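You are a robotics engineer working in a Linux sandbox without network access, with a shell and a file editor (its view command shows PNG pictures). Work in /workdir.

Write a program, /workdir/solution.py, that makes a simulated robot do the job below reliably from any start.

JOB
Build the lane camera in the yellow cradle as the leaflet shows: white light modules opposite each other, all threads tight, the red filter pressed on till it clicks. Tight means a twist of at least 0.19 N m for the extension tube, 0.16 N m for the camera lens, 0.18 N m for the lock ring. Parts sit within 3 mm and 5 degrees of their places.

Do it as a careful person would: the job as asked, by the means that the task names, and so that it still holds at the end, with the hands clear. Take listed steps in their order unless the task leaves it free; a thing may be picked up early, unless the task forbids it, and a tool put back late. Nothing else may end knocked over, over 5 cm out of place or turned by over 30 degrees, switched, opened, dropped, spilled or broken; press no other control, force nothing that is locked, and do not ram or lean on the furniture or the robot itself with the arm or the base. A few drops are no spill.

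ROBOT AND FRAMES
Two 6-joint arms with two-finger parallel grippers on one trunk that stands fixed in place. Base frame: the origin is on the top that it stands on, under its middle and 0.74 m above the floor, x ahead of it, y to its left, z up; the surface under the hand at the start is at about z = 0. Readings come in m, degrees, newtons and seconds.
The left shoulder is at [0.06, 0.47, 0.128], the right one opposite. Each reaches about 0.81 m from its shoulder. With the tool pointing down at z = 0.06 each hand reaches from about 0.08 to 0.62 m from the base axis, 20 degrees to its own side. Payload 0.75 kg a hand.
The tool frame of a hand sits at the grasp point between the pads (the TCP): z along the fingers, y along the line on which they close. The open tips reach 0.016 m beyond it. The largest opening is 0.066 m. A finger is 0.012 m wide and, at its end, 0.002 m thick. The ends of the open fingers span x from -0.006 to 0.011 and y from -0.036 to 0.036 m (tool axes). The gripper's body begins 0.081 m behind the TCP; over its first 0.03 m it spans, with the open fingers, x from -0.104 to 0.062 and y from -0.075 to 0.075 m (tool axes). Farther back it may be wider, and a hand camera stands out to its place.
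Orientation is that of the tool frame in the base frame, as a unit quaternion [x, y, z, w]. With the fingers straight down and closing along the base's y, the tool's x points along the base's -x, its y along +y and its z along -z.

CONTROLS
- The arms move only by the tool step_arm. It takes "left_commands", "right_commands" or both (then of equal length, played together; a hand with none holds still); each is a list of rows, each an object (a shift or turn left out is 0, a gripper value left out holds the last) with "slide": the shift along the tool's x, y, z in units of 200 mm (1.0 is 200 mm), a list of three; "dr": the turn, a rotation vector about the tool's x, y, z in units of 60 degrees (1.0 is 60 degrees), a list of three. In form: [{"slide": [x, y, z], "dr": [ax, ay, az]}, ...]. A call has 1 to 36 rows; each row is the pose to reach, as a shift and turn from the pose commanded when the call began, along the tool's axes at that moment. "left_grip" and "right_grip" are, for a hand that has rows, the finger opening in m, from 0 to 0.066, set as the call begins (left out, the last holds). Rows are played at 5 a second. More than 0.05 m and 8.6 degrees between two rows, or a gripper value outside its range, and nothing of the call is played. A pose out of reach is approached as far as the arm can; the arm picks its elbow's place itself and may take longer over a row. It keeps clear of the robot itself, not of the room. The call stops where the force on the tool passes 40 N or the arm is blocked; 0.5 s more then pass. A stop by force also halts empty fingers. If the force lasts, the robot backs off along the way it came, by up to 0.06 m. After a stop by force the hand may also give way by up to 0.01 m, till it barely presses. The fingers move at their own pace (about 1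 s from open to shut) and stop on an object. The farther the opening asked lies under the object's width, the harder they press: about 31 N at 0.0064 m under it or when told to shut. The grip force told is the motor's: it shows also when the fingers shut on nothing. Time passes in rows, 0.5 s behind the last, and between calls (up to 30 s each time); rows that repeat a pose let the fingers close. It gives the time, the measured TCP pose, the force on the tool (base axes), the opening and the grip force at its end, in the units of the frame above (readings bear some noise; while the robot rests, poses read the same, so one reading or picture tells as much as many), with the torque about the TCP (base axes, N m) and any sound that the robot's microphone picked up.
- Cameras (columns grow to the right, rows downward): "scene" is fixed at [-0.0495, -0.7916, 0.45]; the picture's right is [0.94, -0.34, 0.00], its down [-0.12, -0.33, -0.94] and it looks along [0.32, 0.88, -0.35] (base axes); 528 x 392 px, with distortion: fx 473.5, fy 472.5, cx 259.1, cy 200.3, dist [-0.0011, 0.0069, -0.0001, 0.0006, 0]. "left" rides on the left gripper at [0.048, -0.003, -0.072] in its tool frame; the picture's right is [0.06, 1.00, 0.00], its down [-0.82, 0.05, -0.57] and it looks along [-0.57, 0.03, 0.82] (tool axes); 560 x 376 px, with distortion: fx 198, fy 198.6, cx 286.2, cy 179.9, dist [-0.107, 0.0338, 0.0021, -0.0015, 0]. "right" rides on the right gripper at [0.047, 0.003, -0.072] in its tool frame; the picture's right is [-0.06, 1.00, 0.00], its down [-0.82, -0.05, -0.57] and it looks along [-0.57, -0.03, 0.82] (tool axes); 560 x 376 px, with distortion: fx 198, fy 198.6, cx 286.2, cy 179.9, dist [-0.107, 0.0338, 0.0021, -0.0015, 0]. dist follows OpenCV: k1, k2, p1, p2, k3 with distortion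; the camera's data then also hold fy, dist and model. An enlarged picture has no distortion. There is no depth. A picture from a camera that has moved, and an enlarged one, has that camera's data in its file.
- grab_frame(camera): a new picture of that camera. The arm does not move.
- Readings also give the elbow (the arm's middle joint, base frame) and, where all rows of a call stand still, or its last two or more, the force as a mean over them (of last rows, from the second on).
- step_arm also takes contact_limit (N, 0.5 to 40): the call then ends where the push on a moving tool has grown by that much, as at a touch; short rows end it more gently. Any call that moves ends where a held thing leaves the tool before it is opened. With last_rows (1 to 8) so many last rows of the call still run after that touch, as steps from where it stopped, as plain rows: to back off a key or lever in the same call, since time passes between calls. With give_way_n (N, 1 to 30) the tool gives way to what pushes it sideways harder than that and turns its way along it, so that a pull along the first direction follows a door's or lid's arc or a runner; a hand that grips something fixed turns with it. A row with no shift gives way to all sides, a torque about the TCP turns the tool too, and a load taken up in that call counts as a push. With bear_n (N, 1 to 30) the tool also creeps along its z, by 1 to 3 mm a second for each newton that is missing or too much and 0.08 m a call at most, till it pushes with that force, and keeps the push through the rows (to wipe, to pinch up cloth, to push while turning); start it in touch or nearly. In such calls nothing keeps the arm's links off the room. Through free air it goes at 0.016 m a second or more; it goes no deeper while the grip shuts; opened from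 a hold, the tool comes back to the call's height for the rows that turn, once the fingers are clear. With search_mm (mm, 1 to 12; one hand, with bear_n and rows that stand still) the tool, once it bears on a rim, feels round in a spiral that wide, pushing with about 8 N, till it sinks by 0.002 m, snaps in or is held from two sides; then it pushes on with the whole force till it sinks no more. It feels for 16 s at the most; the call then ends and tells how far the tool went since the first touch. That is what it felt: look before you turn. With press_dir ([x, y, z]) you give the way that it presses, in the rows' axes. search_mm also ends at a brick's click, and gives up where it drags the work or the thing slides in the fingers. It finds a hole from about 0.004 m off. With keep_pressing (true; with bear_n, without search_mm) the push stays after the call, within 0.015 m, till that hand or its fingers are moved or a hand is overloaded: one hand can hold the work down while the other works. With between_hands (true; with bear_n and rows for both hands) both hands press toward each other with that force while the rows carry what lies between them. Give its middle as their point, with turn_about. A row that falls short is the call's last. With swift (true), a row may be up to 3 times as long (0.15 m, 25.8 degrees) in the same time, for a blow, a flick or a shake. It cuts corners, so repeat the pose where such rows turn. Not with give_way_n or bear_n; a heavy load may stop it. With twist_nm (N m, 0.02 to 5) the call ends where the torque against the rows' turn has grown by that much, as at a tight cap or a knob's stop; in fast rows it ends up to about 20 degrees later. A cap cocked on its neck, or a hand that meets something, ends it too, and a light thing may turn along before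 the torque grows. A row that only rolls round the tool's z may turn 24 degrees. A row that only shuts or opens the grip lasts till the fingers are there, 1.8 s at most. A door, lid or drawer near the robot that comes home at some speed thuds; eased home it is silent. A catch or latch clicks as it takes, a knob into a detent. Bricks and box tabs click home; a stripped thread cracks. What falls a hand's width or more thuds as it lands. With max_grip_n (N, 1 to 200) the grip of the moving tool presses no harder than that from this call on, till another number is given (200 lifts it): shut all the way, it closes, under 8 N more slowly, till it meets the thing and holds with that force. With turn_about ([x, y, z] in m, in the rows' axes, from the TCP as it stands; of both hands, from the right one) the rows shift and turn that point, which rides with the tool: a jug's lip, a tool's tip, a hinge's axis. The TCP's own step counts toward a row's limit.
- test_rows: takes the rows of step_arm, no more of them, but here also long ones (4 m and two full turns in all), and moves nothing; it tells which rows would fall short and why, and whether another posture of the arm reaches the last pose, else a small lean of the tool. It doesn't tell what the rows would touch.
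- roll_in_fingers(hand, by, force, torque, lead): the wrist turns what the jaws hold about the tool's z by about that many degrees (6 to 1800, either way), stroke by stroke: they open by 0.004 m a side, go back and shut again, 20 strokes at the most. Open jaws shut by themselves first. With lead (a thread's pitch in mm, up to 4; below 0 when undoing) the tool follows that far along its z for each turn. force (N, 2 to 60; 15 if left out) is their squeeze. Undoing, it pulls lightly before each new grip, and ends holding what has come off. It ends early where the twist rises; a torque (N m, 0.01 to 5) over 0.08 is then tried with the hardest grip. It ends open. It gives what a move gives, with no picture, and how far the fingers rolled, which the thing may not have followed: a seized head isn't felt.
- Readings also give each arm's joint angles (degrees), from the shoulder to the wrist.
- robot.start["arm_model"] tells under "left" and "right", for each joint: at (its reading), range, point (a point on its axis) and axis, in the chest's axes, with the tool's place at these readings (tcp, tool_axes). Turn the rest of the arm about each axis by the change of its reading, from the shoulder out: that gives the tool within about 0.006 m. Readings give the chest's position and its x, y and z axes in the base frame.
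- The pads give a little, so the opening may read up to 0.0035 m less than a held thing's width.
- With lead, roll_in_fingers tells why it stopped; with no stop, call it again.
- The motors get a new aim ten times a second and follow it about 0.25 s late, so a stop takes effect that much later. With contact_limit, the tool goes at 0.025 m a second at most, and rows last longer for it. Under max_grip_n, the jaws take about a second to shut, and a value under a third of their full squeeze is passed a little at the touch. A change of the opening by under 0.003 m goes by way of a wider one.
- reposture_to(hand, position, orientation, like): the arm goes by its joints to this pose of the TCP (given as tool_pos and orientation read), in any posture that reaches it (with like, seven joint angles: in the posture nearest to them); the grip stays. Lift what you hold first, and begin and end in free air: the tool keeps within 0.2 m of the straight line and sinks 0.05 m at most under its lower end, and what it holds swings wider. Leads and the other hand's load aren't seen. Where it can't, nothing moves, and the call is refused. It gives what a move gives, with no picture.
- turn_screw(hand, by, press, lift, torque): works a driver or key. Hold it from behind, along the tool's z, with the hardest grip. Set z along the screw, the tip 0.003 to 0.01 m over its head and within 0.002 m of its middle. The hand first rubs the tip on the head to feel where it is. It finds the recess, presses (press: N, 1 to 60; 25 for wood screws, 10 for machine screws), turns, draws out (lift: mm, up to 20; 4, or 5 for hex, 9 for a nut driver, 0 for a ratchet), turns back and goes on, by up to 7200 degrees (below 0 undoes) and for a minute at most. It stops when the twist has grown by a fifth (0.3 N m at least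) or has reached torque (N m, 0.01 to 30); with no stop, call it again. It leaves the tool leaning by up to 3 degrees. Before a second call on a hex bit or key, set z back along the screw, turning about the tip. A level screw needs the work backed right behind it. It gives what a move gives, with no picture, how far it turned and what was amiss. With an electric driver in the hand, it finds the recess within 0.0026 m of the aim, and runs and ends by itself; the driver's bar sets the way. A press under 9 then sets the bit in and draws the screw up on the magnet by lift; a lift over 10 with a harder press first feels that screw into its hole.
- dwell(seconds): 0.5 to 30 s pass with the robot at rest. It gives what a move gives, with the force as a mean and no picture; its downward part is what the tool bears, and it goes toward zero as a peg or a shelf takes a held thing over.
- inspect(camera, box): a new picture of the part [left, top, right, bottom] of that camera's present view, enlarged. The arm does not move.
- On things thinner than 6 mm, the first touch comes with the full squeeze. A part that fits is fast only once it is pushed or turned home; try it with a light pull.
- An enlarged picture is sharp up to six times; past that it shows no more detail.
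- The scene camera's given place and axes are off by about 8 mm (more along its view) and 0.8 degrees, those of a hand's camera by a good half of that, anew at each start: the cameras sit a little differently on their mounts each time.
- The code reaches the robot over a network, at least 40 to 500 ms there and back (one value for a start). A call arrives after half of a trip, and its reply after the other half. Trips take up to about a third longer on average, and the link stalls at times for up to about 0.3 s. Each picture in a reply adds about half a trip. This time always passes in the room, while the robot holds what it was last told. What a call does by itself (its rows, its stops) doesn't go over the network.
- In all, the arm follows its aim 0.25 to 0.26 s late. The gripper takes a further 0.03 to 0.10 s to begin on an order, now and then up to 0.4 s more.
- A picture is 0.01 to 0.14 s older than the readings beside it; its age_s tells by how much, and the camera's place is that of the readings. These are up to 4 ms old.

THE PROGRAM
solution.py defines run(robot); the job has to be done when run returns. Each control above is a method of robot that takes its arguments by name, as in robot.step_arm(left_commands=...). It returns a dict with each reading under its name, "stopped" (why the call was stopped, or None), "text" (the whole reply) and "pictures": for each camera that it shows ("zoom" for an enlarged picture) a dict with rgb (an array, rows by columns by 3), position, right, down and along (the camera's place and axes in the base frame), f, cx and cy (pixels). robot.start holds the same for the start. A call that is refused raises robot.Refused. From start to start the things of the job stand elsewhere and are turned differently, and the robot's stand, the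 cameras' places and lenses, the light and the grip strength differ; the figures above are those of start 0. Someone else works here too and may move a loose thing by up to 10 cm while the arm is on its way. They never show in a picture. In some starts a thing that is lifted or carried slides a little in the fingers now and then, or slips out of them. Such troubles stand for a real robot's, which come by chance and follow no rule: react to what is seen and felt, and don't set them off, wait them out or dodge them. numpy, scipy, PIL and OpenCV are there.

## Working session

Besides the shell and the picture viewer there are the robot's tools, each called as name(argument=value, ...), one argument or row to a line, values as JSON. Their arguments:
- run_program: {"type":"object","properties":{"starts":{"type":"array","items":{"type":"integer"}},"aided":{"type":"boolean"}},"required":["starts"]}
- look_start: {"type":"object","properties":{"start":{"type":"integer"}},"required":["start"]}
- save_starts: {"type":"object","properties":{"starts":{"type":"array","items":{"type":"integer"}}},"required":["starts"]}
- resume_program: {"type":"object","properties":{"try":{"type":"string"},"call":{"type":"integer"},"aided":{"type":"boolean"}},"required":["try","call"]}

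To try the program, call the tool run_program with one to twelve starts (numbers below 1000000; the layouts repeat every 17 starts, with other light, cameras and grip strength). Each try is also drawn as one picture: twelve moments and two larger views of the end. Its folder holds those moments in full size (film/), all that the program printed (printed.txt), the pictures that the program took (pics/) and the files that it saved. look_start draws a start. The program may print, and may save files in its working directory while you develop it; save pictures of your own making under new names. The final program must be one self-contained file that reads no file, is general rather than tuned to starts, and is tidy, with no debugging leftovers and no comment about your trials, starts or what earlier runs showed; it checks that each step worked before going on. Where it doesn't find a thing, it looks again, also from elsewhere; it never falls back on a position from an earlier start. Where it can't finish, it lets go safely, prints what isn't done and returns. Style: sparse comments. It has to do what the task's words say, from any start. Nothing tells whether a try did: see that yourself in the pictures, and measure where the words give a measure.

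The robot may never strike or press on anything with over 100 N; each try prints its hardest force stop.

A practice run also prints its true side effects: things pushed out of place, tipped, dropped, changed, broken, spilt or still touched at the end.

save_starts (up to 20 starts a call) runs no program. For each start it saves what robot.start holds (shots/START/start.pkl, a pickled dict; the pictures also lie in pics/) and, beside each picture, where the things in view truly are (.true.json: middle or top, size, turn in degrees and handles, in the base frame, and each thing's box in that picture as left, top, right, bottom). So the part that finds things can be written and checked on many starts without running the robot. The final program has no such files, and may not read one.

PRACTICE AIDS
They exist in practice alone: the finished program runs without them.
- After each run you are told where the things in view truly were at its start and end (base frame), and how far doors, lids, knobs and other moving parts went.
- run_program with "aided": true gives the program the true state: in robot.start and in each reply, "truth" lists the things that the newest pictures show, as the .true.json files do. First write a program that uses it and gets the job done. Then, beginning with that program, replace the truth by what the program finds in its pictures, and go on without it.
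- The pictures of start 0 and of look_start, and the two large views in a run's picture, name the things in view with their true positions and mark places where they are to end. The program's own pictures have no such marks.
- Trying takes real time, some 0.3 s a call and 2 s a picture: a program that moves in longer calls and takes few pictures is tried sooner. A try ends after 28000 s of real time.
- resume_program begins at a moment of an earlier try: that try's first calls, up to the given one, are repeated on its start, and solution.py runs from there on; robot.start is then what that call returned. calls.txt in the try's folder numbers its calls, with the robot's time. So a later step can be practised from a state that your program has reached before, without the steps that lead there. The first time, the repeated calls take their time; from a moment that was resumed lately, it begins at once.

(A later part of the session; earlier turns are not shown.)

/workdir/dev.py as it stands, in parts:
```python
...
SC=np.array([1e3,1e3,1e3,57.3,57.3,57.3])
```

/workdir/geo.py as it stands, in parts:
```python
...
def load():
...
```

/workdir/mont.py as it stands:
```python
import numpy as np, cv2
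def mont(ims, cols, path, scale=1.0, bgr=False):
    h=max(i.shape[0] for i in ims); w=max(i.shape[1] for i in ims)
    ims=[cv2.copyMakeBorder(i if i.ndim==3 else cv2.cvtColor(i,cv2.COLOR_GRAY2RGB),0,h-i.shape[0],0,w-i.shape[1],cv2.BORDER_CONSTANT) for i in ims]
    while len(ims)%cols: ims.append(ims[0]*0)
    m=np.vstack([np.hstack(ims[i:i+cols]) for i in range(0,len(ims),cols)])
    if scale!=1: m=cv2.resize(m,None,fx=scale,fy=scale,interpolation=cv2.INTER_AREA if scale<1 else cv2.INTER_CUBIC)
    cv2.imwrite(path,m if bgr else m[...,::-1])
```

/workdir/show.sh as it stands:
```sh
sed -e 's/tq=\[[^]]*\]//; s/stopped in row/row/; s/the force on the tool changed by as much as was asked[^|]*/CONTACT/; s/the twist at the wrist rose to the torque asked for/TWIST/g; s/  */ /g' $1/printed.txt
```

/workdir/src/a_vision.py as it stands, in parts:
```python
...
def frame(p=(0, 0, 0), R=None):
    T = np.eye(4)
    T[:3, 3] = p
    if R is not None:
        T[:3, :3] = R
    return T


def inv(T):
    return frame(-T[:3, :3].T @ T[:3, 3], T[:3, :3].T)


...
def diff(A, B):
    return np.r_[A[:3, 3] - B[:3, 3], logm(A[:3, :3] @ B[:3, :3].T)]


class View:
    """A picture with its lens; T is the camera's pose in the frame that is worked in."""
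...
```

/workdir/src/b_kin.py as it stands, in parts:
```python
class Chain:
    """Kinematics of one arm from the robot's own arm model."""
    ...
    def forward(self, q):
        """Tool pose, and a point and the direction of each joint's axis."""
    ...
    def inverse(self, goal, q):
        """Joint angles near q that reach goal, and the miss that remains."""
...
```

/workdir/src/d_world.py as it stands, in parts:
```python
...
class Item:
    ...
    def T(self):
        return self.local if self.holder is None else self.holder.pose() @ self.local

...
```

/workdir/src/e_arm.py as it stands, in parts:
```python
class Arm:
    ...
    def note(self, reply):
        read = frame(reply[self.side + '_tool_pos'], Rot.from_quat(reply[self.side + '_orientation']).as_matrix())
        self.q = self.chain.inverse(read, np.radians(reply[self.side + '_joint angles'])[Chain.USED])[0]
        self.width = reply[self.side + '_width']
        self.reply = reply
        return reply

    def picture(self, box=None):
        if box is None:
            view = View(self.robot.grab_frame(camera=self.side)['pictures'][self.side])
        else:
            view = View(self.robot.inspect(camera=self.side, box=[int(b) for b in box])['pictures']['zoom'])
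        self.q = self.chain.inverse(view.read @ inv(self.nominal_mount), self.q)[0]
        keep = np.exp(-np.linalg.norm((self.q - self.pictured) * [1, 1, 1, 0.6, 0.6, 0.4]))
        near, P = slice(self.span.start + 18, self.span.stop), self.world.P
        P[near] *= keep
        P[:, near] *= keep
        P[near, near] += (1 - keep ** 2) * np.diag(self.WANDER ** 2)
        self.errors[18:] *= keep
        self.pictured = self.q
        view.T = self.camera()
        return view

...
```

run_program(
  starts=[8],
  aided=true,
)

```text
start 8: the program ran to its end; ended at 192 s after 104 calls; force stops 0; side effects: none; picture: runs/014_start8/film.png
truly, at the start (base frame, m): camera body middle [0.437, 0.057, 0.026], turned 21.0 degrees; ring light housing middle [0.153, 0.167, 0.014], turned 54.0 degrees; white light module middle [0.133, -0.164, 0.011], turned 176.0 degrees; red light module middle [0.377, -0.29, 0.011], turned -80.0 degrees; red light module middle [0.233, 0.019, 0.011], turned 161.0 degrees; white light module middle [0.19, 0.06, 0.011], turned 8.0 degrees; red light module middle [0.176, -0.27, 0.011], turned 163.0 degrees; red light module middle [0.096, -0.084, 0.011], turned -24.0 degrees; window cover middle [0.328, -0.075, 0.008], turned -94.0 degrees; extension tube middle [0.439, 0.239, 0.012], turned 130.0 degrees; camera lens middle [0.229, 0.409, 0.044], turned -148.0 degrees; lock ring middle [0.302, 0.211, 0.007], turned -74.0 degrees; red filter middle [0.301, 0.391, 0.009], turned 95.0 degrees; module holder middle [0.3, -0.21, 0.005], turned -90.0 degrees; optics holder middle [0.32, 0.33, 0.005], turned -90.0 degrees; leaflet middle [0.589, 0.08, 0.133], turned -90.0 degrees
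truly, at the end (base frame, m): camera body middle [0.437, 0.057, 0.026], turned 21.0 degrees; ring light housing middle [0.153, 0.167, 0.014], turned 54.0 degrees; white light module middle [0.133, -0.164, 0.011], turned 176.0 degrees; red light module middle [0.377, -0.29, 0.011], turned -80.0 degrees; red light module middle [0.233, 0.019, 0.011], turned 161.0 degrees; white light module middle [0.19, 0.06, 0.011], turned 8.0 degrees; red light module middle [0.176, -0.27, 0.011], turned 163.0 degrees; red light module middle [0.096, -0.084, 0.011], turned -24.0 degrees; window cover middle [0.328, -0.075, 0.008], turned -94.0 degrees; extension tube middle [0.439, 0.239, 0.012], turned 130.0 degrees; camera lens middle [0.229, 0.409, 0.044], turned -148.0 degrees; lock ring middle [0.302, 0.211, 0.007], turned -74.0 degrees; red filter middle [0.301, 0.391, 0.009], turned 95.0 degrees; optics holder middle [0.32, 0.33, 0.005], turned -90.0 degrees; steel nest pin middle [0.246, -0.386, 0.041], turned -90.0 degrees; steel nest pin middle [0.3, -0.44, 0.041], turned -90.0 degrees
 -0.7  0.4] [ 0.8 -0.9  0.2] [-0.13  0.05 -0.09 -0.18  0.23  0.3 ]
   try [-0.1  1.   0.4] [-0.3  0.8  0.2] [ 0.22 -0.06  0.01 -0.1  -0.17 -0.05]
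   try [ 0.6 -0.4  0.3] [ 0.5 -0.6  0. ] [-0.23  0.1  -0.09  0.1   0.2  -0.17]
left [0.28, np.float64(0.03), 0.2]
   t 105.0 [-0.28  0.8  -0.24  0.01  0.27  0.05] [ 2.4  0.4 -5.6]
   t 106.2 [-0.25  0.7  -0.1   0.01  0.23  0.08] [ 2.   0.6 -5.5]
   t 107.5 [-0.25  0.68 -0.09  0.01  0.23  0.07] [ 2.   0.7 -5.4]
   t 108.7 [-0.21  0.59  0.03 -0.05  0.11  0.1 ] [ 1.9  0.7 -5.2]
   t 109.9 [-0.19  0.57  0.02 -0.05  0.14  0.12] [ 1.7  0.7 -5. ]
   try [-0.3  0.2  0.1] [-0.3  0.4  0.3] [ 0.01 -0.12  0.14  0.   -0.02  0.18]
   try [ 0.6 -0.7 -1. ] [ 0.5 -0.6 -0.8] [-0.07  0.36 -0.44  0.13  0.27 -0.25]
   try [-0.9  0.4  0.4] [-0.9  0.5  0.7] [ 0.11 -0.14  0.1  -0.09  0.11  0.26]
   try [ 0.5 -0.4 -1. ] [ 0.5 -0.2 -0.8] [-0.05 -0.07  0.26  0.03 -0.36 -0.14]
   try [-0.3 -0.3  0.4] [-0.3 -0.1  0.7] [ 0.07  0.07 -0.25 -0.09  0.25  0.13]
left [0.3, np.float64(-0.03), 0.13]
   t 134.8 [-0.11  1.36 -0.6   0.23  0.35 -0.01] [  0.4  -0.3 -10. ]
   t 136.0 [-0.07  1.3  -0.58  0.23  0.38 -0.13] [-0.  -0.3 -9.6]
   t 137.2 [-0.07  1.06 -0.18  0.26  0.07 -0.13] [-0.1 -0.3 -9.3]
   t 138.4 [-0.07  1.03 -0.16  0.26  0.08 -0.13] [-0.1 -0.2 -9.1]
   t 139.6 [-0.07  0.98 -0.11  0.26  0.08 -0.13] [-0.2 -0.1 -8.9]
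   try [-1.2 -0.3 -1. ] [-1.2 -0.2 -0.6] [ 0.1  -0.04  0.18  0.07 -0.05  0.17]
   try [ 0.2 -1.1  3.1] [ 0.2 -1.   3.3] [ 0.12  0.69 -1.92 -0.26  1.27  0.15]
   try [ 0.3 -0.  -4. ] [ 0.3  0.1 -3.6] [-0.11  0.02  0.66  0.23 -0.56 -0.02]
   try [ 0.5  0.5 -0.3] [0.5 0.6 0.1] [-0.03 -0.4   0.73 -0.13 -0.51 -0.39]
   try [-0.   0.4 -0.3] [0.  0.5 0.1] [-0.04  0.19 -0.37  0.04  0.44  0.39]
left [0.2, np.float64(0.25), 0.12]
   t 165.8 [-0.01  0.05 -0.04  0.16  0.06  0.2 ] [-0.4 -0.3 -0. ]
   t 167.0 [ 0.    0.04  0.02  0.16 -0.    0.2 ] [-0.5 -0.2 -0.3]
   t 168.2 [-0.01  0.04  0.06  0.16 -0.05  0.19] [-0.5 -0.1 -0.5]
   t 169.4 [-0.02  0.02  0.06  0.16 -0.02  0.18] [-0.5  0.  -0.4]
   t 170.6 [-0.05  0.08  0.05  0.21  0.04  0.13] [-0.6  0.1 -0.6]
   try [ 0.3 -0.2  0. ] [ 0.2 -0.1 -0.3] [-0.19  0.    0.06  0.23 -0.15 -0.08]
   try [ 0.1 -0.6  0.1] [-0.  -0.5 -0.2] [ 0.11  0.2  -0.14 -0.07  0.1  -0.34]
   try [0.1 0.3 0.3] [-0.3  0.3  0.3] [ 0.09 -0.24  0.17 -0.1  -0.13  0.48]
   try [ 0.4  0.1 -0.4] [ 0.3  0.3 -0.7] [-0.09  0.04  0.11 -0.   -0.15 -0.31]
   try [ 0.5 -0.6  0.7] [ 0.4 -0.4  0.4] [-0.02  0.25 -0.31 -0.02  0.32  0.09]
```

```bash
cd /workdir && head -36 runs/014_start8/printed.txt; tail -12 runs/014_start8/calls.txt | cut -c1-200
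```

```text
right [0.28, np.float64(-0.03), 0.2]
   t 7.8 [-0.12 -0.35  0.77 -0.29 -0.64  0.02] [ 1.6 -1.3 -1. ]
   t 9.1 [-0.12 -0.41  0.87 -0.29 -0.68  0.02] [ 1.5 -1.5 -1. ]
   t 10.3 [-0.11 -0.44  0.88 -0.29 -0.66  0.02] [ 1.4 -1.6 -0.8]
   t 11.5 [-0.11 -0.44  0.85 -0.29 -0.64  0.02] [ 1.4 -1.6 -0.7]
   t 12.7 [-0.11 -0.47  0.86 -0.29 -0.62  0.03] [ 1.3 -1.7 -0.5]
   try [-0.8  1.6 -0.9] [-0.8  1.4 -0.7] [ 0.13  0.31 -0.37  0.07  0.16 -0.21]
   try [-0.3  0.6  0.9] [-0.3  0.4  1.1] [ 0.04  0.33 -0.77  0.04  0.68  0.11]
   try [ 0.3 -0.4 -0.5] [ 0.3 -0.6 -0.3] [-0.18 -0.3   0.55  0.28 -0.45 -0.08]
   try [ 0.5  0.4 -1. ] [ 0.4  0.2 -0.9] [ 0.07  0.1   0.01 -0.26 -0.07 -0.05]
   try [ 0.  -0.9  0.2] [-0.  -1.   0.5] [-0.03 -0.31  0.42 -0.07 -0.2   0.29]
right [0.3, np.float64(0.03), 0.13]
   t 37.6 [-0.05  1.12 -0.5   0.19  0.24  0.39] [ 0.1  0.6 -8.2]
   t 38.8 [-0.05  1.07 -0.45  0.19  0.24  0.4 ] [-0.   0.5 -8. ]
   t 40.1 [-0.05  1.08 -0.51  0.19  0.28  0.4 ] [-0.   0.5 -7.8]
   t 41.3 [-0.04  1.02 -0.4   0.19  0.23  0.4 ] [-0.1  0.4 -7.8]
   t 42.5 [-0.04  1.03 -0.46  0.19  0.28  0.4 ] [-0.1  0.4 -7.6]
   try [ 0.3  0.5 -1.5] [ 0.2  0.4 -1.1] [ 0.02 -0.    0.22 -0.07 -0.31 -0.33]
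   try [ 0.5  0.2 -0.6] [ 0.4  0.1 -0.3] [-0.01 -0.04  0.13 -0.07 -0.19  0.05]
   try [-0.4  0.2  0.3] [-0.5  0.3  0.8] [ 0.08  0.55 -1.17 -0.05  0.94  0.14]
   try [ 0.1  0.5 -0.5] [-0.   0.4 -0.2] [ 0.03 -0.23  0.46 -0.04 -0.49 -0.01]
   try [ 1.  -0.2 -0.6] [ 0.9 -0.3 -0.2] [-0.16 -0.15  0.32  0.19 -0.3  -0.33]
right [0.2, np.float64(-0.25), 0.12]
   t 68.8 [-0.03  0.14 -0.09  0.1   0.16  0.03] [-0.2  0.  -0.2]
   t 70.0 [ 0.01  0.13  0.02  0.1   0.06 -0.08] [-0.5 -0.1 -0.7]
   t 71.2 [ 0.1   0.28 -0.05  0.03  0.14  0.03] [-0.6  0.1 -1. ]
   t 72.4 [ 0.11  0.26 -0.    0.03  0.1   0.04] [-0.7 -0.  -1.2]
   t 73.6 [0.08 0.25 0.06 0.03 0.06 0.02] [-0.7 -0.2 -1.4]
   try [-0.1  0.8  0.7] [-0.3  0.6  0.4] [ 0.08 -0.07 -0.02  0.07 -0.06  0.  ]
   try [-0.7  0.2  0. ] [-0.8  0.  -0.3] [ 0.03 -0.02  0.08  0.16 -0.   -0.08]
   try [ 0.9 -0.7  0.4] [ 0.8 -0.9  0.2] [-0.13  0.05 -0.09 -0.18  0.23  0.3 ]
   try [-0.1  1.   0.4] [-0.3  0.8  0.2] [ 0.22 -0.06  0.01 -0.1  -0.17 -0.05]
   try [ 0.6 -0.4  0.3] [ 0.5 -0.6  0. ] [-0.23  0.1  -0.09  0.1   0.2  -0.17]
left [0.28, np.float64(0.03), 0.2]
   t 105.0 [-0.28  0.8  -0.24  0.01  0.27  0.05] [ 2.4  0.4 -5.6]
   t 106.2 [-0.25  0.7  -0.1   0.01  0.23  0.08] [ 2.   0.6 -5.5]
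93 170.6 s dwell
94 171.8 s dwell
95 174.1 s step_arm
96 175.8 s dwell
97 178.2 s step_arm
98 179.9 s dwell
99 182.2 s step_arm
100 183.9 s dwell
101 186.3 s step_arm
102 188.0 s dwell
103 190.3 s step_arm
104 192.0 s dwell
```

```bash
cd /workdir && cat dev.py && cat > an8.py <<'EOF'
exec(open('dev.py').read())
import glob,pickle
for f in sorted(glob.glob('runs/01[23]_start*/data.pkl'))+sorted(glob.glob('runs/006_start1*/data.pkl')):
    st,log=pickle.load(open(f,'rb'))
    for side in('left','right'):
        ch=Chain(st,side); read=frame(st[side+'_tool_pos'],Rot.from_quat(st[side+'_orientation']).as_matrix())
        v=View(st['pictures'][side])
        print(f[5:16],side,diff(ch.tool,read)*SC,(inv(read)@v.read)[:3,3]*1e3,(inv(ch.tool)@v.read)[:3,3]*1e3,st['pictures'][side].get('age_s'))
print({k:v for k,v in st['pictures']['left'].items() if k!='rgb'}); print(st['arm_model']['left']['tcp'],st['arm_model']['left']['tool_axes'],st['left_tool_pos'],st['left_orientation'])
print({k:(v if k not in('pictures','truth','text') else '...') for k,v in log[0][2].items()}); print({k:v for k,v in list(log[0][2]['pictures'].values())[0].items() if k!='rgb'})
EOF
python3 an8.py
```

```text
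import pickle, glob, json, sys
for f in sorted(glob.glob('/workdir/src/[a-f]_*.py')):
    exec(compile(open(f).read(), f, 'exec'))
from mont import mont
np.set_printoptions(precision=2, suppress=True, linewidth=200)
def overlay(view, items, k=1, col=(0,255,0), img=None):
    im = cv2.resize(view.rgb, None, fx=k, fy=k, interpolation=cv2.INTER_CUBIC) if img is None else img
    for i,(shape,T) in enumerate(items):
        X,uv,n,tags = visible_edges(view, shape, T, items[:i]+items[i+1:])
        for p in uv:
            q=((p+0.5)*k-0.5)*16
            cv2.circle(im,(int(q[0]),int(q[1])),14,col,-1,cv2.LINE_AA,4)
    return im
NAMES={'camera body':'body','extension tube':'tube','camera lens':'lens','ring light housing':'housing','red light module':'red','white light module':'white','window cover':'cover','lock ring':'ring','red filter':'filter'}
def truth_items(things):
    out={}
    for t in things:
        if t['name'] in NAMES and t['tilt']<3:
            out[(NAMES[t['name']],round(t['centre'][0],2),round(t['centre'][1],2))]=frame([*t['centre'][:2],t['foot_top_z'][0]],rotz(np.radians(t['yaw'])))
    return out
SC=np.array([1e3,1e3,1e3,57.3,57.3,57.3])Traceback (most recent call last):
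  File "/workdir/an8.py", line 4, in <module>
    st,log=pickle.load(open(f,'rb'))
    ^^^^^^
ValueError: too many values to unpack (expected 2)
```

```bash
cd /workdir && sed -i "s/st,log=pickle.load(open(f,'rb'))/D=pickle.load(open(f,'rb')); st,log=(D if len(D)==2 else (None,None))\n    if st is None: continue/" an8.py && python3 an8.py
```

```text
013_start5/ left [ 0.1   0.1   0.2  -0.   -0.06  0.03] [ 46.9   -4.01 -72.09] [ 46.92  -4.09 -71.94] 0.109
013_start5/ right [-0.1   0.2   0.4  -0.03  0.1  -0.07] [ 47.21   3.23 -71.26] [ 47.23   2.94 -70.78] 0.099
013_start7/ left [-0.14  0.03  0.    0.02  0.04  0.03] [ 46.41  -2.81 -72.28] [ 46.31  -2.8  -72.25] 0.03
013_start7/ right [ 0.08  0.15  0.   -0.04  0.04  0.02] [ 47.54   3.21 -71.06] [ 47.67   3.03 -71.03] 0.045
013_start8/ left [ 0.14  0.03  0.3  -0.01  0.01  0.04] [ 46.06  -3.31 -72.28] [ 46.22  -3.33 -71.97] 0.015
013_start8/ right [ 0.03  0.14  0.    0.03 -0.   -0.08] [ 47.39   3.19 -70.98] [ 47.42   3.02 -70.98] 0.042
006_start1/ left [ 0.   -0.1  -0.1   0.03  0.05  0.04] [ 47.06  -2.12 -71.95] [ 47.13  -1.95 -72.01] 0.04
006_start1/ right [ 0.    0.   -0.2   0.01  0.08  0.01] [ 48.05   3.04 -70.86] [ 48.15   3.05 -70.99] 0.047
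006_start10 left [ 0.1   0.   -0.    0.06  0.06  0.02] [ 46.91  -4.21 -72.17] [ 47.09  -4.12 -72.12] 0.038
006_start10 right [ 0.    0.    0.1  -0.07  0.03 -0.08] [ 46.96   3.17 -71.06] [ 47.     3.02 -70.94] 0.023
006_start11 left [-0.1   0.    0.2  -0.01 -0.03  0.  ] [ 48.72  -1.92 -72.34] [ 48.58  -1.93 -72.17] 0.022
006_start11 right [ 0.    0.1   0.1  -0.04  0.08 -0.09] [ 47.45   2.63 -70.86] [ 47.56   2.41 -70.69] 0.035
006_start12 left [-0.3   0.    0.2  -0.03 -0.01  0.03] [ 48.6   -3.57 -72.27] [ 48.29  -3.59 -72.08] 0.022
006_start12 right [-0.2   0.2   0.2   0.03  0.04 -0.07] [ 47.21   2.54 -70.95] [ 47.07   2.32 -70.71] 0.056
006_start13 left [ 0.2   0.    0.    0.01 -0.01 -0.  ] [ 48.86  -2.52 -72.25] [ 49.06  -2.51 -72.25] 0.093
006_start13 right [ 0.4   0.   -0.   -0.    0.06 -0.07] [ 47.1    2.68 -70.96] [ 47.58   2.62 -70.91] 0.12
{'position': array([0.23, 0.09, 0.35]), 'right': array([-0.05,  1.  ,  0.01]), 'down': array([0.82, 0.04, 0.57]), 'along': array([ 0.57,  0.04, -0.82]), 'f': 198.0, 'cx': 286.2, 'cy': 179.9, 'fy': 198.6, 'dist': array([-0.11,  0.03,  0.  , -0.  ,  0.  ]), 'model': 'radial', 'age_s': 0.093}
[0.2736, 0.0914, 0.1463] [[-1.0, 0.006, 0.0079], [0.006, 0.9999, 0.0121], [-0.0079, 0.0122, -0.9999]] [0.2736, 0.0914, 0.2743] [0.003, 1.0, 0.006, -0.004]
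{'stopped': None, 'text': '...', 'taken': '', 'truth': '...', 'pictures': '...'}
{'position': array([0.34, 0.3 , 0.36]), 'right': array([-0.06,  1.  ,  0.03]), 'down': array([0.97, 0.05, 0.26]), 'along': array([ 0.25,  0.04, -0.97]), 'f': 198.0, 'cx': 286.2, 'cy': 179.9, 'fy': 198.6, 'dist': array([-0.11,  0.03,  0.  , -0.  ,  0.  ]), 'model': 'radial', 'age_s': 0.095}
```

```bash
cd /workdir && cat > an8.py <<'EOF'
exec(open('dev.py').read())
for f in sorted(glob.glob('runs/013_start*/data.pkl')):
    st,log=pickle.load(open(f,'rb'))
    ch={s:Chain(st,s) for s in('left','right')}
    for s in ch:
        m=st['arm_model'][s]; print(f[5:16],s,np.round(m['at'],2),st[s+'_joint angles'])
    l=log[15]; print(l['side'],np.degrees(l['q']),l['f'],l['c'])
EOF
python3 an8.py; cat exp_kin.py | head -40; grep -n "" runs/013_start8/calls.txt | sed -n 60,80p; sh show.sh runs/013_start7 | grep look | cut -c1-100 | sed -n 11,30p;  sh show.sh runs/013_start5 | grep look | cut -c1-100 | sed -n 11,24p
```

```text
013_start5/ left [52.06 16.63  0.   69.71  0.02 94.54 51.71] [52.1, 16.6, 0.0, 69.7, 0.0, 94.5, 51.7]
013_start5/ right [51.7  14.49  0.   72.83 -0.06 93.55 51.38] [51.7, 14.5, 0.0, 72.8, -0.1, 93.5, 51.4]
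left [ 64.29  26.86  76.88   3.29  75.84 -23.44] [321.9 321.9] [278.5 292.1]
013_start7/ left [52.74 20.48  0.   63.98  0.09 96.51 52.37] [52.7, 20.5, 0.0, 64.0, 0.1, 96.5, 52.4]
013_start7/ right [41.21  9.11  0.   80.28  0.13 91.53 40.82] [41.2, 9.1, 0.0, 80.3, 0.1, 91.5, 40.8]
left [ 62.17  42.55  49.26   2.84  86.35 -23.42] [296.5 296.5] [283.3 296.4]
013_start8/ left [51.05 11.07  0.   77.6  -0.03 92.18 50.79] [51.1, 11.1, 0.0, 77.6, 0.0, 92.2, 50.8]
013_start8/ right [ 54.4   32.08   0.    39.78   0.05 109.13  54.13] [54.4, 32.1, 0.0, 39.8, 0.1, 109.1, 54.1]
left [ 58.83  23.92  81.39  -5.42  75.32 -34.8 ] [323. 323.] [270.6 298.6]

import pickle
class A:
    def __init__(s, robot, side, log):
        s.robot, s.side, s.log = robot, side, log
        s.chain = Chain(robot.start, side); s.q = s.chain.at.copy(); s.cmd = s.chain.tool.copy()
    def play(s, poses, **kw):
        rows=[]
        for T in poses:
            d=inv(s.cmd)@T
            rows.append({'slide':list(d[:3,3]/0.2),'dr':list(logm(d[:3,:3])/np.radians(60))})
        r=s.robot.step_arm(**{s.side+'_commands':rows},**kw)
        q0=s.q; qs=[]
        for T in poses: s.q=s.chain.inverse(T,s.q)[0]; qs.append(s.q)
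        s.cmd=poses[-1]
        s.log.append(('move',s.side,q0,qs,r))
        return r
    def go(s, T, **kw):
        d=diff(T,s.cmd); n=int(max(np.linalg.norm(d[:3])/0.03,np.linalg.norm(d[3:])/np.radians(8),0.5))+1
        return s.play([nudge(s.cmd,d*k/n) for k in range(1,n+1)],**kw)
    def goq(s, qs):
        return s.play([s.chain.forward(q)[0] for q in qs])
    def shot(s, tag, box=None):
        r=s.robot.grab_frame(camera=s.side) if box is None else s.robot.inspect(camera=s.side, box=box)
        s.log.append((tag,s.side,r)); return r
def run(robot):
    log=[]; rng=np.random.default_rng(int(robot.start['left_tool_pos'][1]*1e4))
    arms={h:A(robot,h,log) for h in('left','right')}
    hold=[t for t in robot.start['truth'] if t['name']=='module holder'][0]['centre']
    cr=np.array([hold[0],hold[1]+0.29,0])
    for h,s in(('left',1),('right',-1)): arms[h].go(down([0.28,0.42*s,0.25],0))
    for h,s in(('left',1),('right',-1)):
        a=arms[h]; sh=np.array([0.06,0.47*s])
        for w in (0.066,0.045,0.025,0.01,0.0,0.066):
            a.play([a.cmd]*3,**{h+'_grip':w})
            a.shot('finger',[190,100,380,228]); 
        a.shot('frame')
        n=0
        while n<26:
            p=np.array([rng.uniform(0.14,0.36),s*rng.uniform(-0.05,0.33),rng.uniform(0.13,0.24)])
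60:60 124.8 s step_arm
61:61 126.3 s step_arm
62:62 127.8 s step_arm
63:63 130.9 s step_arm
64:64 131.2 s inspect
65:65 131.8 s grab_frame
66:66 133.4 s step_arm
67:67 135.1 s step_arm
68:68 135.3 s inspect
69:69 135.9 s grab_frame
70:70 138.4 s step_arm
71:71 141.6 s step_arm
72:72 141.8 s inspect
73:73 143.6 s step_arm
74:74 143.8 s inspect
75:75 145.6 s step_arm
76:76 145.8 s inspect
77:77 147.6 s step_arm
78:78 149.1 s step_arm
79:79 150.7 s step_arm
80:80 152.2 s step_arm
 look 11 body_pick l body 0.89 [-1.88 0.1 0.95]
 look 12 body_pick l body 0.88 [-1.01 0.39 -0.21]
 look 13 body_pick l body 0.87 [-0.92 0.6 -0.53]
 look 14 body_pick l body 0.81 [-0.13 0.43 -0.44]
 look 15 body_in l housing 0.79; cover 0.63; cradle 0.83; body 0.66; ring 0.91; white 0.77; white 0.
 look 16 body_in l body 0.70 [-0.02 -0.03 0.02]; cradle 0.80 [ 0.08 -0.01 -0.15]; cover 0.70; white 
 look 17 body_in l body 0.73 [-0.01 -0.03 0.01]; cradle 0.82 [-1.45 1.96 0.5 ]; cover 0.88; white 0.
 look 18 body_in l body 0.71 [-0.01 -0.02 0.01]; cradle 0.82 [-1.03 1.61 0.57]; cover 0.82; white 0.
 look 19 body_in l body 0.73 [-0. 0.02 -0.02]; cradle 0.87 [-1.03 0.96 0.52]; cover 0.89; filter 0.8
 look 20 body_fix l body 0.84 [-0.81 0.42 0.97]; cradle 0.90
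 look 21 tube_pick l tube 0.74 [-2.69 0.25 2.11]
 look 22 tube_pick l tube 0.80 [-0.71 0.52 -0.19]
 look 23 tube_pick l tube 0.85 [-1.13 0.46 -0.24]
 look 24 tube_pick l tube 0.86 [ 0.09 0.21 -0.33]
 look 25 tube_in l housing 0.87; cover 0.62; cradle 0.83; body 0.74; red 0.56; tube 0.68; ring 0.81;
 look 26 tube_in l tube 0.80 [-0.03 -0. -0.04]; body 0.78 [-0.05 -0.15 -0.21]; cover 0.57; cradle 0.
 look 27 tube_in l tube 0.83 [-0.01 0. -0.03]; body 0.73 [-1.67 1.29 -0.66]; cover 0.84; cradle 0.92
 look 28 tube_in l tube 0.83 [-0.01 0. -0.02]; body 0.68 [-1.18 0.74 0.24]; cover 0.93; cradle 0.91
 look 29 tube_in l tube 0.84 [ 0. -0.01 0.01]; body 0.70 [-1.11 0.57 -0.01]; cover 0.93; cradle 0.92
 look 30 tube_fix l tube 0.00 [0.44 1.27 1.2 ]; body 0.86
 look 11 body_pick l body 0.00 [-2.54 0.59 0.26]
 look 12 body_pick l body 0.00 [-2.3 0.9 -0.07]
 look 13 body_pick l body 0.00 [-2.59 0.65 0.73]
 look 14 body_pick l body 0.00 [ 0. 0. -0.]
 look 15 body_in l housing 0.75; cradle 0.88; body 0.33; white 0.60; white 0.74; filter 0.78
 look 16 body_in l body 0.36 [ 0. -0. -0.]; cradle 0.86 [ 0.18 0.42 -0.27]; housing 0.69; white 0.82
 look 17 body_in l body 0.37 [ 0. 0. -0.]; cradle 0.84 [-2.35 0.32 -0.71]; housing 0.59; white 0.81;
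 look 18 body_in l body 0.47 [ 0. -0. -0.]; cradle 0.85 [-1.83 -0.19 -0.58]; housing 0.57; white 0.8
 look 19 body_in l body 0.27 [ 0. 0. -0.]; cradle 0.84 [-2.02 -0.15 -0.87]; housing 0.48; white 0.97
 look 20 body_fix l body 0.31 [-1.9 -0.8 -0.46]; cradle 0.80
 look 21 tube_pick l tube 0.79 [-1.77 1.16 -0.08]
 look 22 tube_pick l tube 0.84 [-0.71 -0.15 -0.56]
 look 23 tube_pick l tube 0.85 [-0.73 -0.41 -0.63]
 look 24 tube_pick l tube 0.87 [ 0. -0.38 -0.18]
```

```bash
cd /workdir && cat > an8.py <<'EOF'
exec(open('dev.py').read())
for f in sorted(glob.glob('runs/009_start*/data.pkl'))[:3]:
    D=pickle.load(open(f,'rb')); st,log=D[0],D[1]
    tool=lambda r,s: frame(r[s+'_tool_pos'],Rot.from_quat(r[s+'_orientation']).as_matrix())
    for s in('left','right'):
        M0=inv(tool(st,s))@View(st['pictures'][s]).read; print(f[5:16],s,M0[:3,3]*1e3)
        last=None; out=[]
        for l in log:
            if l[1]!=s: continue
            if l[0]=='move': last=l[-1]
            elif last is not None:
                p=list(l[2]['pictures'].values())[0]; out.append(diff(inv(tool(last,s))@View(p).read,M0)*SC); last=None
        out=np.array(out); print(out[:2],'\n mean',out.mean(0),'sd',out.std(0))
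print(st['pictures']['left']['position'].tolist(),st['pictures']['left']['right'].tolist(),p['position'].tolist(),p['right'].tolist())
EOF
python3 an8.py
```

```text
009_start12 left [ 48.6   -3.57 -72.27]
[[ 0.36  0.35  0.2   0.03  0.01  0.07]
 [ 0.3   0.25  0.2   0.   -0.01  0.06]] 
 mean [-0.48 -0.01  0.09 -0.04 -0.    0.04] sd [0.81 0.64 0.21 0.06 0.05 0.04]
009_start12 right [ 47.21   2.54 -70.95]
[[ 0.13  0.08  0.17  0.05 -0.11 -0.05]
 [ 0.09 -0.26 -0.03  0.04 -0.   -0.11]] 
 mean [ 0.3   0.01  0.09  0.04 -0.03 -0.08] sd [0.31 0.26 0.16 0.06 0.06 0.04]
009_start13 left [ 48.86  -2.52 -72.25]
[[-0.08 -0.1   0.26  0.03  0.03  0.03]
 [-0.08  0.    0.25  0.03  0.02  0.03]] 
 mean [-0.52 -0.79  0.09  0.    0.01 -0.  ] sd [0.37 0.81 0.13 0.05 0.05 0.04]
009_start13 right [ 47.1    2.68 -70.96]
[[ 0.29 -0.52  0.08 -0.01  0.01 -0.15]
 [ 0.6  -0.16 -0.02  0.09 -0.06  0.01]] 
 mean [ 0.58 -0.08  0.07  0.   -0.02 -0.08] sd [0.31 0.26 0.14 0.05 0.05 0.04]
009_start30 left [ 47.51  -1.37 -71.95]
[[ 0.14 -0.   -0.33  0.06  0.02  0.04]
 [ 0.39  0.26 -0.44 -0.01 -0.02  0.15]] 
 mean [ 0.76 -0.91 -0.24  0.05 -0.02  0.09] sd [0.7  0.66 0.19 0.05 0.04 0.04]
009_start30 right [ 49.05   2.89 -70.24]
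[[-0.36 -0.04 -0.13  0.    0.02 -0.08]
 [-0.36 -0.18 -0.14 -0.11  0.02 -0.08]] 
 mean [-0.41  0.1   0.03 -0.04 -0.05 -0.04] sd [0.22 0.35 0.21 0.05 0.05 0.05]
[0.2933, 0.0902, 0.3287] [-0.0543, 0.9984, 0.0151] [0.2179, -0.0912, 0.2006] [-0.8991, 0.4377, -0.0053]
```

```bash
cd /workdir && cat > an8.py <<'EOF'
exec(open('dev.py').read())
for f in sorted(glob.glob('runs/009_start*/data.pkl')):
    D=pickle.load(open(f,'rb')); st,log=D[0],D[1]
    tool=lambda r,s: frame(r[s+'_tool_pos'],Rot.from_quat(r[s+'_orientation']).as_matrix())
    for s in('left','right'):
        last=None; A=[];y=[]; ch=Chain(st,s); fk=[]
        for l in log:
            if l[1]!=s: continue
            if l[0]=='move': last=l[-1]
            elif last is not None:
                p=list(l[2]['pictures'].values())[0]; T=tool(last,s); C=View(p).read
                M=inv(T)@C; A.append(np.c_[C[:3,:3],np.eye(3)]); y.append(C[:3,3]-T[:3,3])
                F=ch.forward(np.radians(last[s+'_joint angles'])[Chain.USED])[0]; fk.append(diff(T,F)*SC); last=None
        A=np.vstack(A); y=np.concatenate(y); x=np.linalg.lstsq(A,y,rcond=None)[0]
        print(f[5:16],s,x*1e3,(y-A@x).reshape(-1,3).std(0)*1e3,'read-fk',np.mean(fk,0),np.std(fk,0))
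EOF
python3 an8.py
```

```text
009_start12 left [  0.06   2.18 -85.95  -1.19  -0.64   0.67] [0.17 0.14 0.16] read-fk [ 0.3  -0.12 -0.17  0.    0.    0.01] [0.22 0.19 0.3  0.05 0.05 0.05]
009_start12 right [  0.01   2.18 -85.79   0.27  -0.41  -0.56] [0.18 0.17 0.15] read-fk [ 0.14 -0.15 -0.19 -0.02  0.01  0.01] [0.23 0.22 0.28 0.07 0.05 0.05]
009_start13 left [ -0.05   2.18 -85.97  -1.15   0.27   0.6 ] [0.13 0.12 0.12] read-fk [-0.27 -0.11  0.06  0.01 -0.02 -0.02] [0.19 0.16 0.25 0.06 0.05 0.05]
009_start13 right [ -0.01   2.25 -85.95   0.04  -0.48  -0.71] [0.14 0.13 0.14] read-fk [-0.21  0.08  0.02 -0.   -0.01 -0.01] [0.25 0.2  0.25 0.06 0.05 0.05]
009_start30 left [ -0.09   2.25 -85.95  -0.25   1.33   0.59] [0.14 0.15 0.13] read-fk [ 0.14 -0.05 -0.08 -0.01 -0.   -0.02] [0.28 0.18 0.27 0.06 0.05 0.07]
009_start30 right [  0.02   1.19 -85.99  -0.41  -0.2   -0.84] [0.12 0.16 0.19] read-fk [-0.01 -0.05 -0.03 -0.   -0.   -0.03] [0.25 0.2  0.3  0.07 0.06 0.06]
009_start9/ left [ -0.08   2.21 -85.92  -0.42  -1.39   0.66] [0.14 0.17 0.13] read-fk [-0.07 -0.19  0.05 -0.01 -0.01  0.  ] [0.26 0.21 0.3  0.06 0.06 0.06]
009_start9/ right [ -0.06   2.16 -85.86   0.43  -0.08  -0.6 ] [0.14 0.18 0.15] read-fk [ 0.04 -0.16 -0.13 -0.   -0.02 -0.02] [0.22 0.2  0.23 0.07 0.05 0.05]
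```

```bash
cd /workdir && python3 - <<'EOF'
s=open('src/e_arm.py').read()
s=s.replace("""        self.reply = reply
        return reply
""","""        self.reply, self.skew = reply, None
        return reply
""")
s=s.replace("""        self.q = self.chain.inverse(view.read @ inv(self.nominal_mount), self.q)[0]
""","""        read = view.read @ inv(self.nominal_mount)
        if self.skew is None:
            self.skew = frame(self.reply[self.side + '_tool_pos'] - read[:3, 3])
        self.q = self.chain.inverse(self.skew @ read, self.q)[0]
""")
open('src/e_arm.py','w').write(s)
EOF
cat mont.py; cat > an8.py <<'EOF'
exec(open('dev.py').read())
ims=[]
for n in(0,5,11,14):
    f=glob.glob(f'runs/00[567]_start{n}/data.pkl')[0]; st,log=pickle.load(open(f,'rb'))
    print(n,[(l[1],np.round(list(l[2]['pictures'].values())[0]['position'],2).tolist()) for l in log])
    pics=[list(l[2]['pictures'].values())[0]['rgb'] for l in log if l[1]!='scene']
    ims+= [pics[0],pics[2],pics[-2]]
cv2.imwrite('tmp/a.png',np.vstack([np.hstack(ims[i:i+3]) for i in range(0,12,3)])[...,::-1])
EOF
python3 an8.py
```

```text
import numpy as np, cv2
def mont(ims, cols, path, scale=1.0, bgr=False):
    h=max(i.shape[0] for i in ims); w=max(i.shape[1] for i in ims)
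    ims=[cv2.copyMakeBorder(i if i.ndim==3 else cv2.cvtColor(i,cv2.COLOR_GRAY2RGB),0,h-i.shape[0],0,w-i.shape[1],cv2.BORDER_CONSTANT) for i in ims]
    while len(ims)%cols: ims.append(ims[0]*0)
    m=np.vstack([np.hstack(ims[i:i+cols]) for i in range(0,len(ims),cols)])
    if scale!=1: m=cv2.resize(m,None,fx=scale,fy=scale,interpolation=cv2.INTER_AREA if scale<1 else cv2.INTER_CUBIC)
    cv2.imwrite(path,m if bgr else m[...,::-1])
0 [('left', [0.34, 0.3, 0.36]), ('left', [0.3, 0.1, 0.32]), ('left', [0.16, 0.11, 0.31]), ('left', [0.18, 0.29, 0.34]), ('right', [0.34, -0.3, 0.36]), ('right', [0.3, -0.1, 0.32]), ('right', [0.16, -0.11, 0.31]), ('right', [0.18, -0.29, 0.34]), ('scene', [-0.05, -0.79, 0.45])]
5 [('left', [0.34, 0.3, 0.36]), ('left', [0.3, 0.1, 0.32]), ('left', [0.16, 0.11, 0.31]), ('left', [0.18, 0.29, 0.34]), ('right', [0.34, -0.3, 0.36]), ('right', [0.3, -0.1, 0.32]), ('right', [0.16, -0.11, 0.31]), ('right', [0.18, -0.29, 0.34]), ('scene', [-0.37, 0.56, 0.53])]
11 [('left', [0.34, 0.3, 0.36]), ('left', [0.3, 0.1, 0.32]), ('left', [0.16, 0.12, 0.31]), ('left', [0.18, 0.3, 0.34]), ('right', [0.34, -0.3, 0.36]), ('right', [0.3, -0.1, 0.32]), ('right', [0.16, -0.11, 0.31]), ('right', [0.18, -0.3, 0.34]), ('scene', [-0.59, -0.93, 0.45])]
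14 [('left', [0.34, 0.3, 0.36]), ('left', [0.3, 0.09, 0.32]), ('left', [0.16, 0.11, 0.31]), ('left', [0.18, 0.29, 0.34]), ('right', [0.34, -0.3, 0.36]), ('right', [0.3, -0.1, 0.32]), ('right', [0.16, -0.11, 0.31]), ('right', [0.18, -0.29, 0.34]), ('scene', [-0.57, 0.86, 0.54])]
```

View /workdir/tmp/a.png

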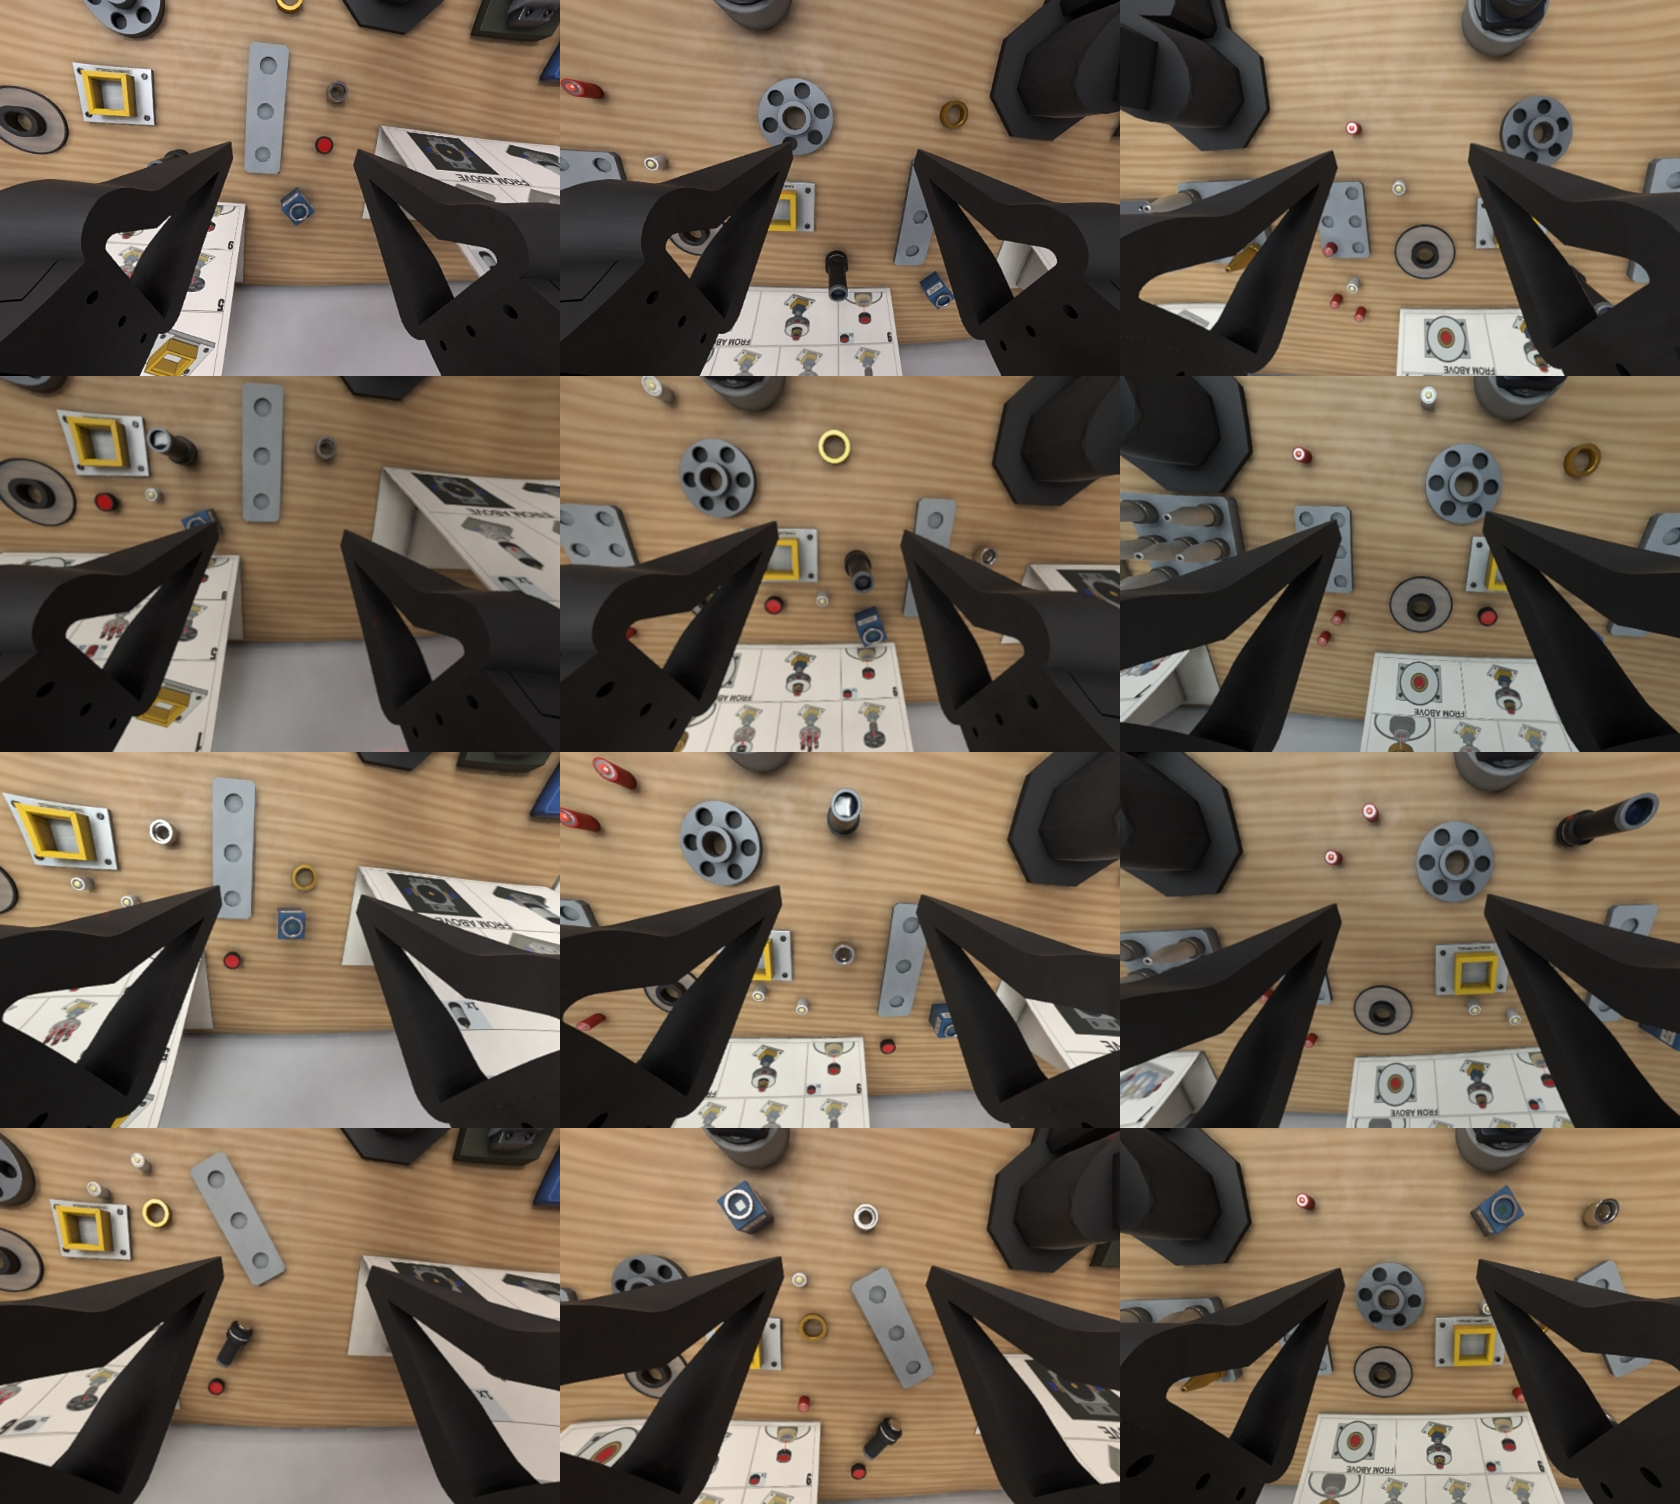

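```bash
cd /workdir && sh show.sh runs/013_start7 | grep -v "^ look" | cut -c1-230 | sed -n 5,32p; sh show.sh runs/013_start5 | grep "^ look" | cut -c1-150 | sed -n 1,10p; grep -n "left the" runs/013_start*/printed.txt | cut -c1-200; sed -n '/roll_in/,$p' runs/013_start7/calls.txt | sed -n 8,40p | tr '\n' ';'
```

```text
PICK body [276.99 134.54 -0.04] left [307.3 0. ] 0.01
 picked: t=114.2 F=[0.8, -0.8, -2.5] w=0.0435 g=32.9 
 local [ 2.63 -0.2 41.32] [-0. 0.01 -1. ]
INSERT 270.0 None
 in: t=133.1 F=[2.1, -2.0, 3.8] w=0.0435 g=32.9 [ 0.11 -0.92 -1.33 -0.46 0.46 89.86] row 11 (left hand): CONTACT
 TRUE [('body', [0.31, -0.02, 0.034], [0.008, 0.06], 90.0, 0)]
 rel [ 0.1 -0.94 -1.88 -0.08 0.24 89.89]
 TRUE [('body', [0.31, -0.02, 0.034], [0.008, 0.06], 90.0, 0)]
PICK tube [383.56 129.02 -0.13] left [315. 0.] 0.08
 picked: t=154.5 F=[1.4, -0.4, -2.3] w=0.0325 g=32.8 
 local [-0.09 0.21 21.84] [-0.01 -0. -1. ]
INSERT 300.0 None
 in: t=175.6 F=[0.0, 0.5, 1.7] w=0.0323 g=33.1 [ 0.11 -0.27 4.2 -0.5 -0.13 -43.32] row 5 (left hand): CONTACT
 TRUE [('tube', [0.311, -0.02, 0.069], [0.058, 0.081], 45.0, 0)]
 roll: t=257.2 F=[2.3, -2.9, 0.3] w=0.0655 g=0.2 [ -3.69 -0.06 29.21 168.1 61.09 0.38] fingers rolled: 701.0|strokes: 7
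 TRUE [('tube', [0.31, -0.019, 0.067], [0.056, 0.079], 52.0, 0)]
 roll: t=347.6 F=[2.0, -1.7, -0.3] w=0.066 g=0.0 [ -1.06 -1.12 29.3 142.9 -108.3 1.55] fingers rolled: 348.0|strokes: 7|stopped: TWIST
 TRUE [('tube', [0.31, -0.02, 0.067], [0.055, 0.078], 57.0, 0)]
 roll0.15: t=362.3 F=[1.5, -2.9, 0.9] w=0.0509 g=0.1 fingers rolled: 0.0|strokes: 2|stopped: TWIST
 TRUE [('tube', [0.31, -0.02, 0.067], [0.055, 0.078], 56.0, 0)]
 roll0.2: t=376.0 F=[2.4, -2.7, 0.8] w=0.0512 g=0.1 fingers rolled: 5.0|strokes: 2|stopped: TWIST
 TRUE [('tube', [0.31, -0.02, 0.067], [0.055, 0.078], 56.0, 0)]
 roll0.25: t=390.7 F=[0.9, -1.1, -0.1] w=0.0511 g=0.0 fingers rolled: 11.0|strokes: 2|stopped: TWIST
 TRUE [('tube', [0.31, -0.02, 0.067], [0.055, 0.078], 56.0, 0)]
 roll0.3: t=432.9 F=[-0.9, 1.6, -1.9] w=0.066 g=0.1 fingers rolled: 169.0|strokes: 3|stopped: it turns too hard, or the strokes slip, at about 0.28 N m
 TRUE [('tube', [0.31, -0.02, 0.067], [0.055, 0.078], 47.0, 0)]
 roll0.4: t=438.2 F=[-0.3, 2.9, -0.2] w=0.0 g=1.6 fingers rolled: 0.0|strokes: 0|stopped: the jaws are shut, and hold nothing
 TRUE [('tube', [0.31, -0.019, 0.067], [0.055, 0.078], 47.0, 0)]
 look 1 cal r housing 0.87; cover 0.71; cradle 0.88; red 0.60; red 0.57; red 0.56
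 look 2 cal r housing 0.84; cover 0.82; lens 0.56; cradle 0.84; body 0.51; white 0.42; filter 0.77
 look 3 cal r housing 0.83; cover 0.75; lens 0.57; cradle 0.86; body 0.83; red 0.61; red 0.61; white 0.62; red 0.57; filter 0.80
 look 4 cal r housing 0.66; cover 0.67; red 0.44; red 0.62; red 0.41; filter 0.70
 look 5 cal r housing 0.74; cover 0.86; cradle 0.80; white 0.57; red 0.47; red 0.67
 look 6 cal l housing 0.79; lens 0.63; cradle 0.82; body 0.58; white 0.44; tube 0.54; ring 0.72
 look 7 cal l housing 0.86; cover 0.67; lens 0.80; cradle 0.83; body 0.79; white 0.50; white 0.60; filter 0.68
 look 8 cal l housing 0.81; cover 0.71; lens 0.57; cradle 0.79; body 0.62; white 0.51; ring 0.79; filter 0.75
 look 9 cal l lens 0.51; cradle 0.71; body 0.79; white 0.46; tube 0.92; ring 0.63; filter 0.71
 look 10 cal l housing 0.58; lens 0.66; cradle 0.86; body 0.92; white 0.49; tube 0.63; ring 0.68; filter 0.82
runs/013_start7/printed.txt:79:  TRAVEL (0.0, 'stopped in row 10 (left hand): the held thing left the tool; the commanded pose is now the measured one')
107 376.1 s grab_frame;108 390.7 s roll_in_fingers;109 390.8 s grab_frame;110 432.9 s roll_in_fingers;111 433.0 s grab_frame;112 438.2 s roll_in_fingers;113 438.3 s grab_frame;114 440.5 s roll_in_fingers;115 440.6 s grab_frame;116 442.8 s roll_in_fingers;117 442.9 s grab_frame;118 445.1 s roll_in_fingers;119 445.2 s grab_frame;120 446.7 s step_arm;121 446.8 s inspect;122 447.3 s grab_frame;123 451.3 s step_arm;124 456.7 s step_arm;125 456.8 s inspect;126 458.5 s step_arm;127 458.6 s inspect;128 460.9 s step_arm;129 461.0 s inspect;130 462.7 s step_arm;131 464.1 s step_arm;132 465.8 s step_arm;133 467.0 s step_arm;134 467.1 s inspect;135 470.3 s step_arm;136 470.4 s grab_frame;137 471.3 s inspect;138 475.3 s step_arm;139 475.4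 s inspect;
```

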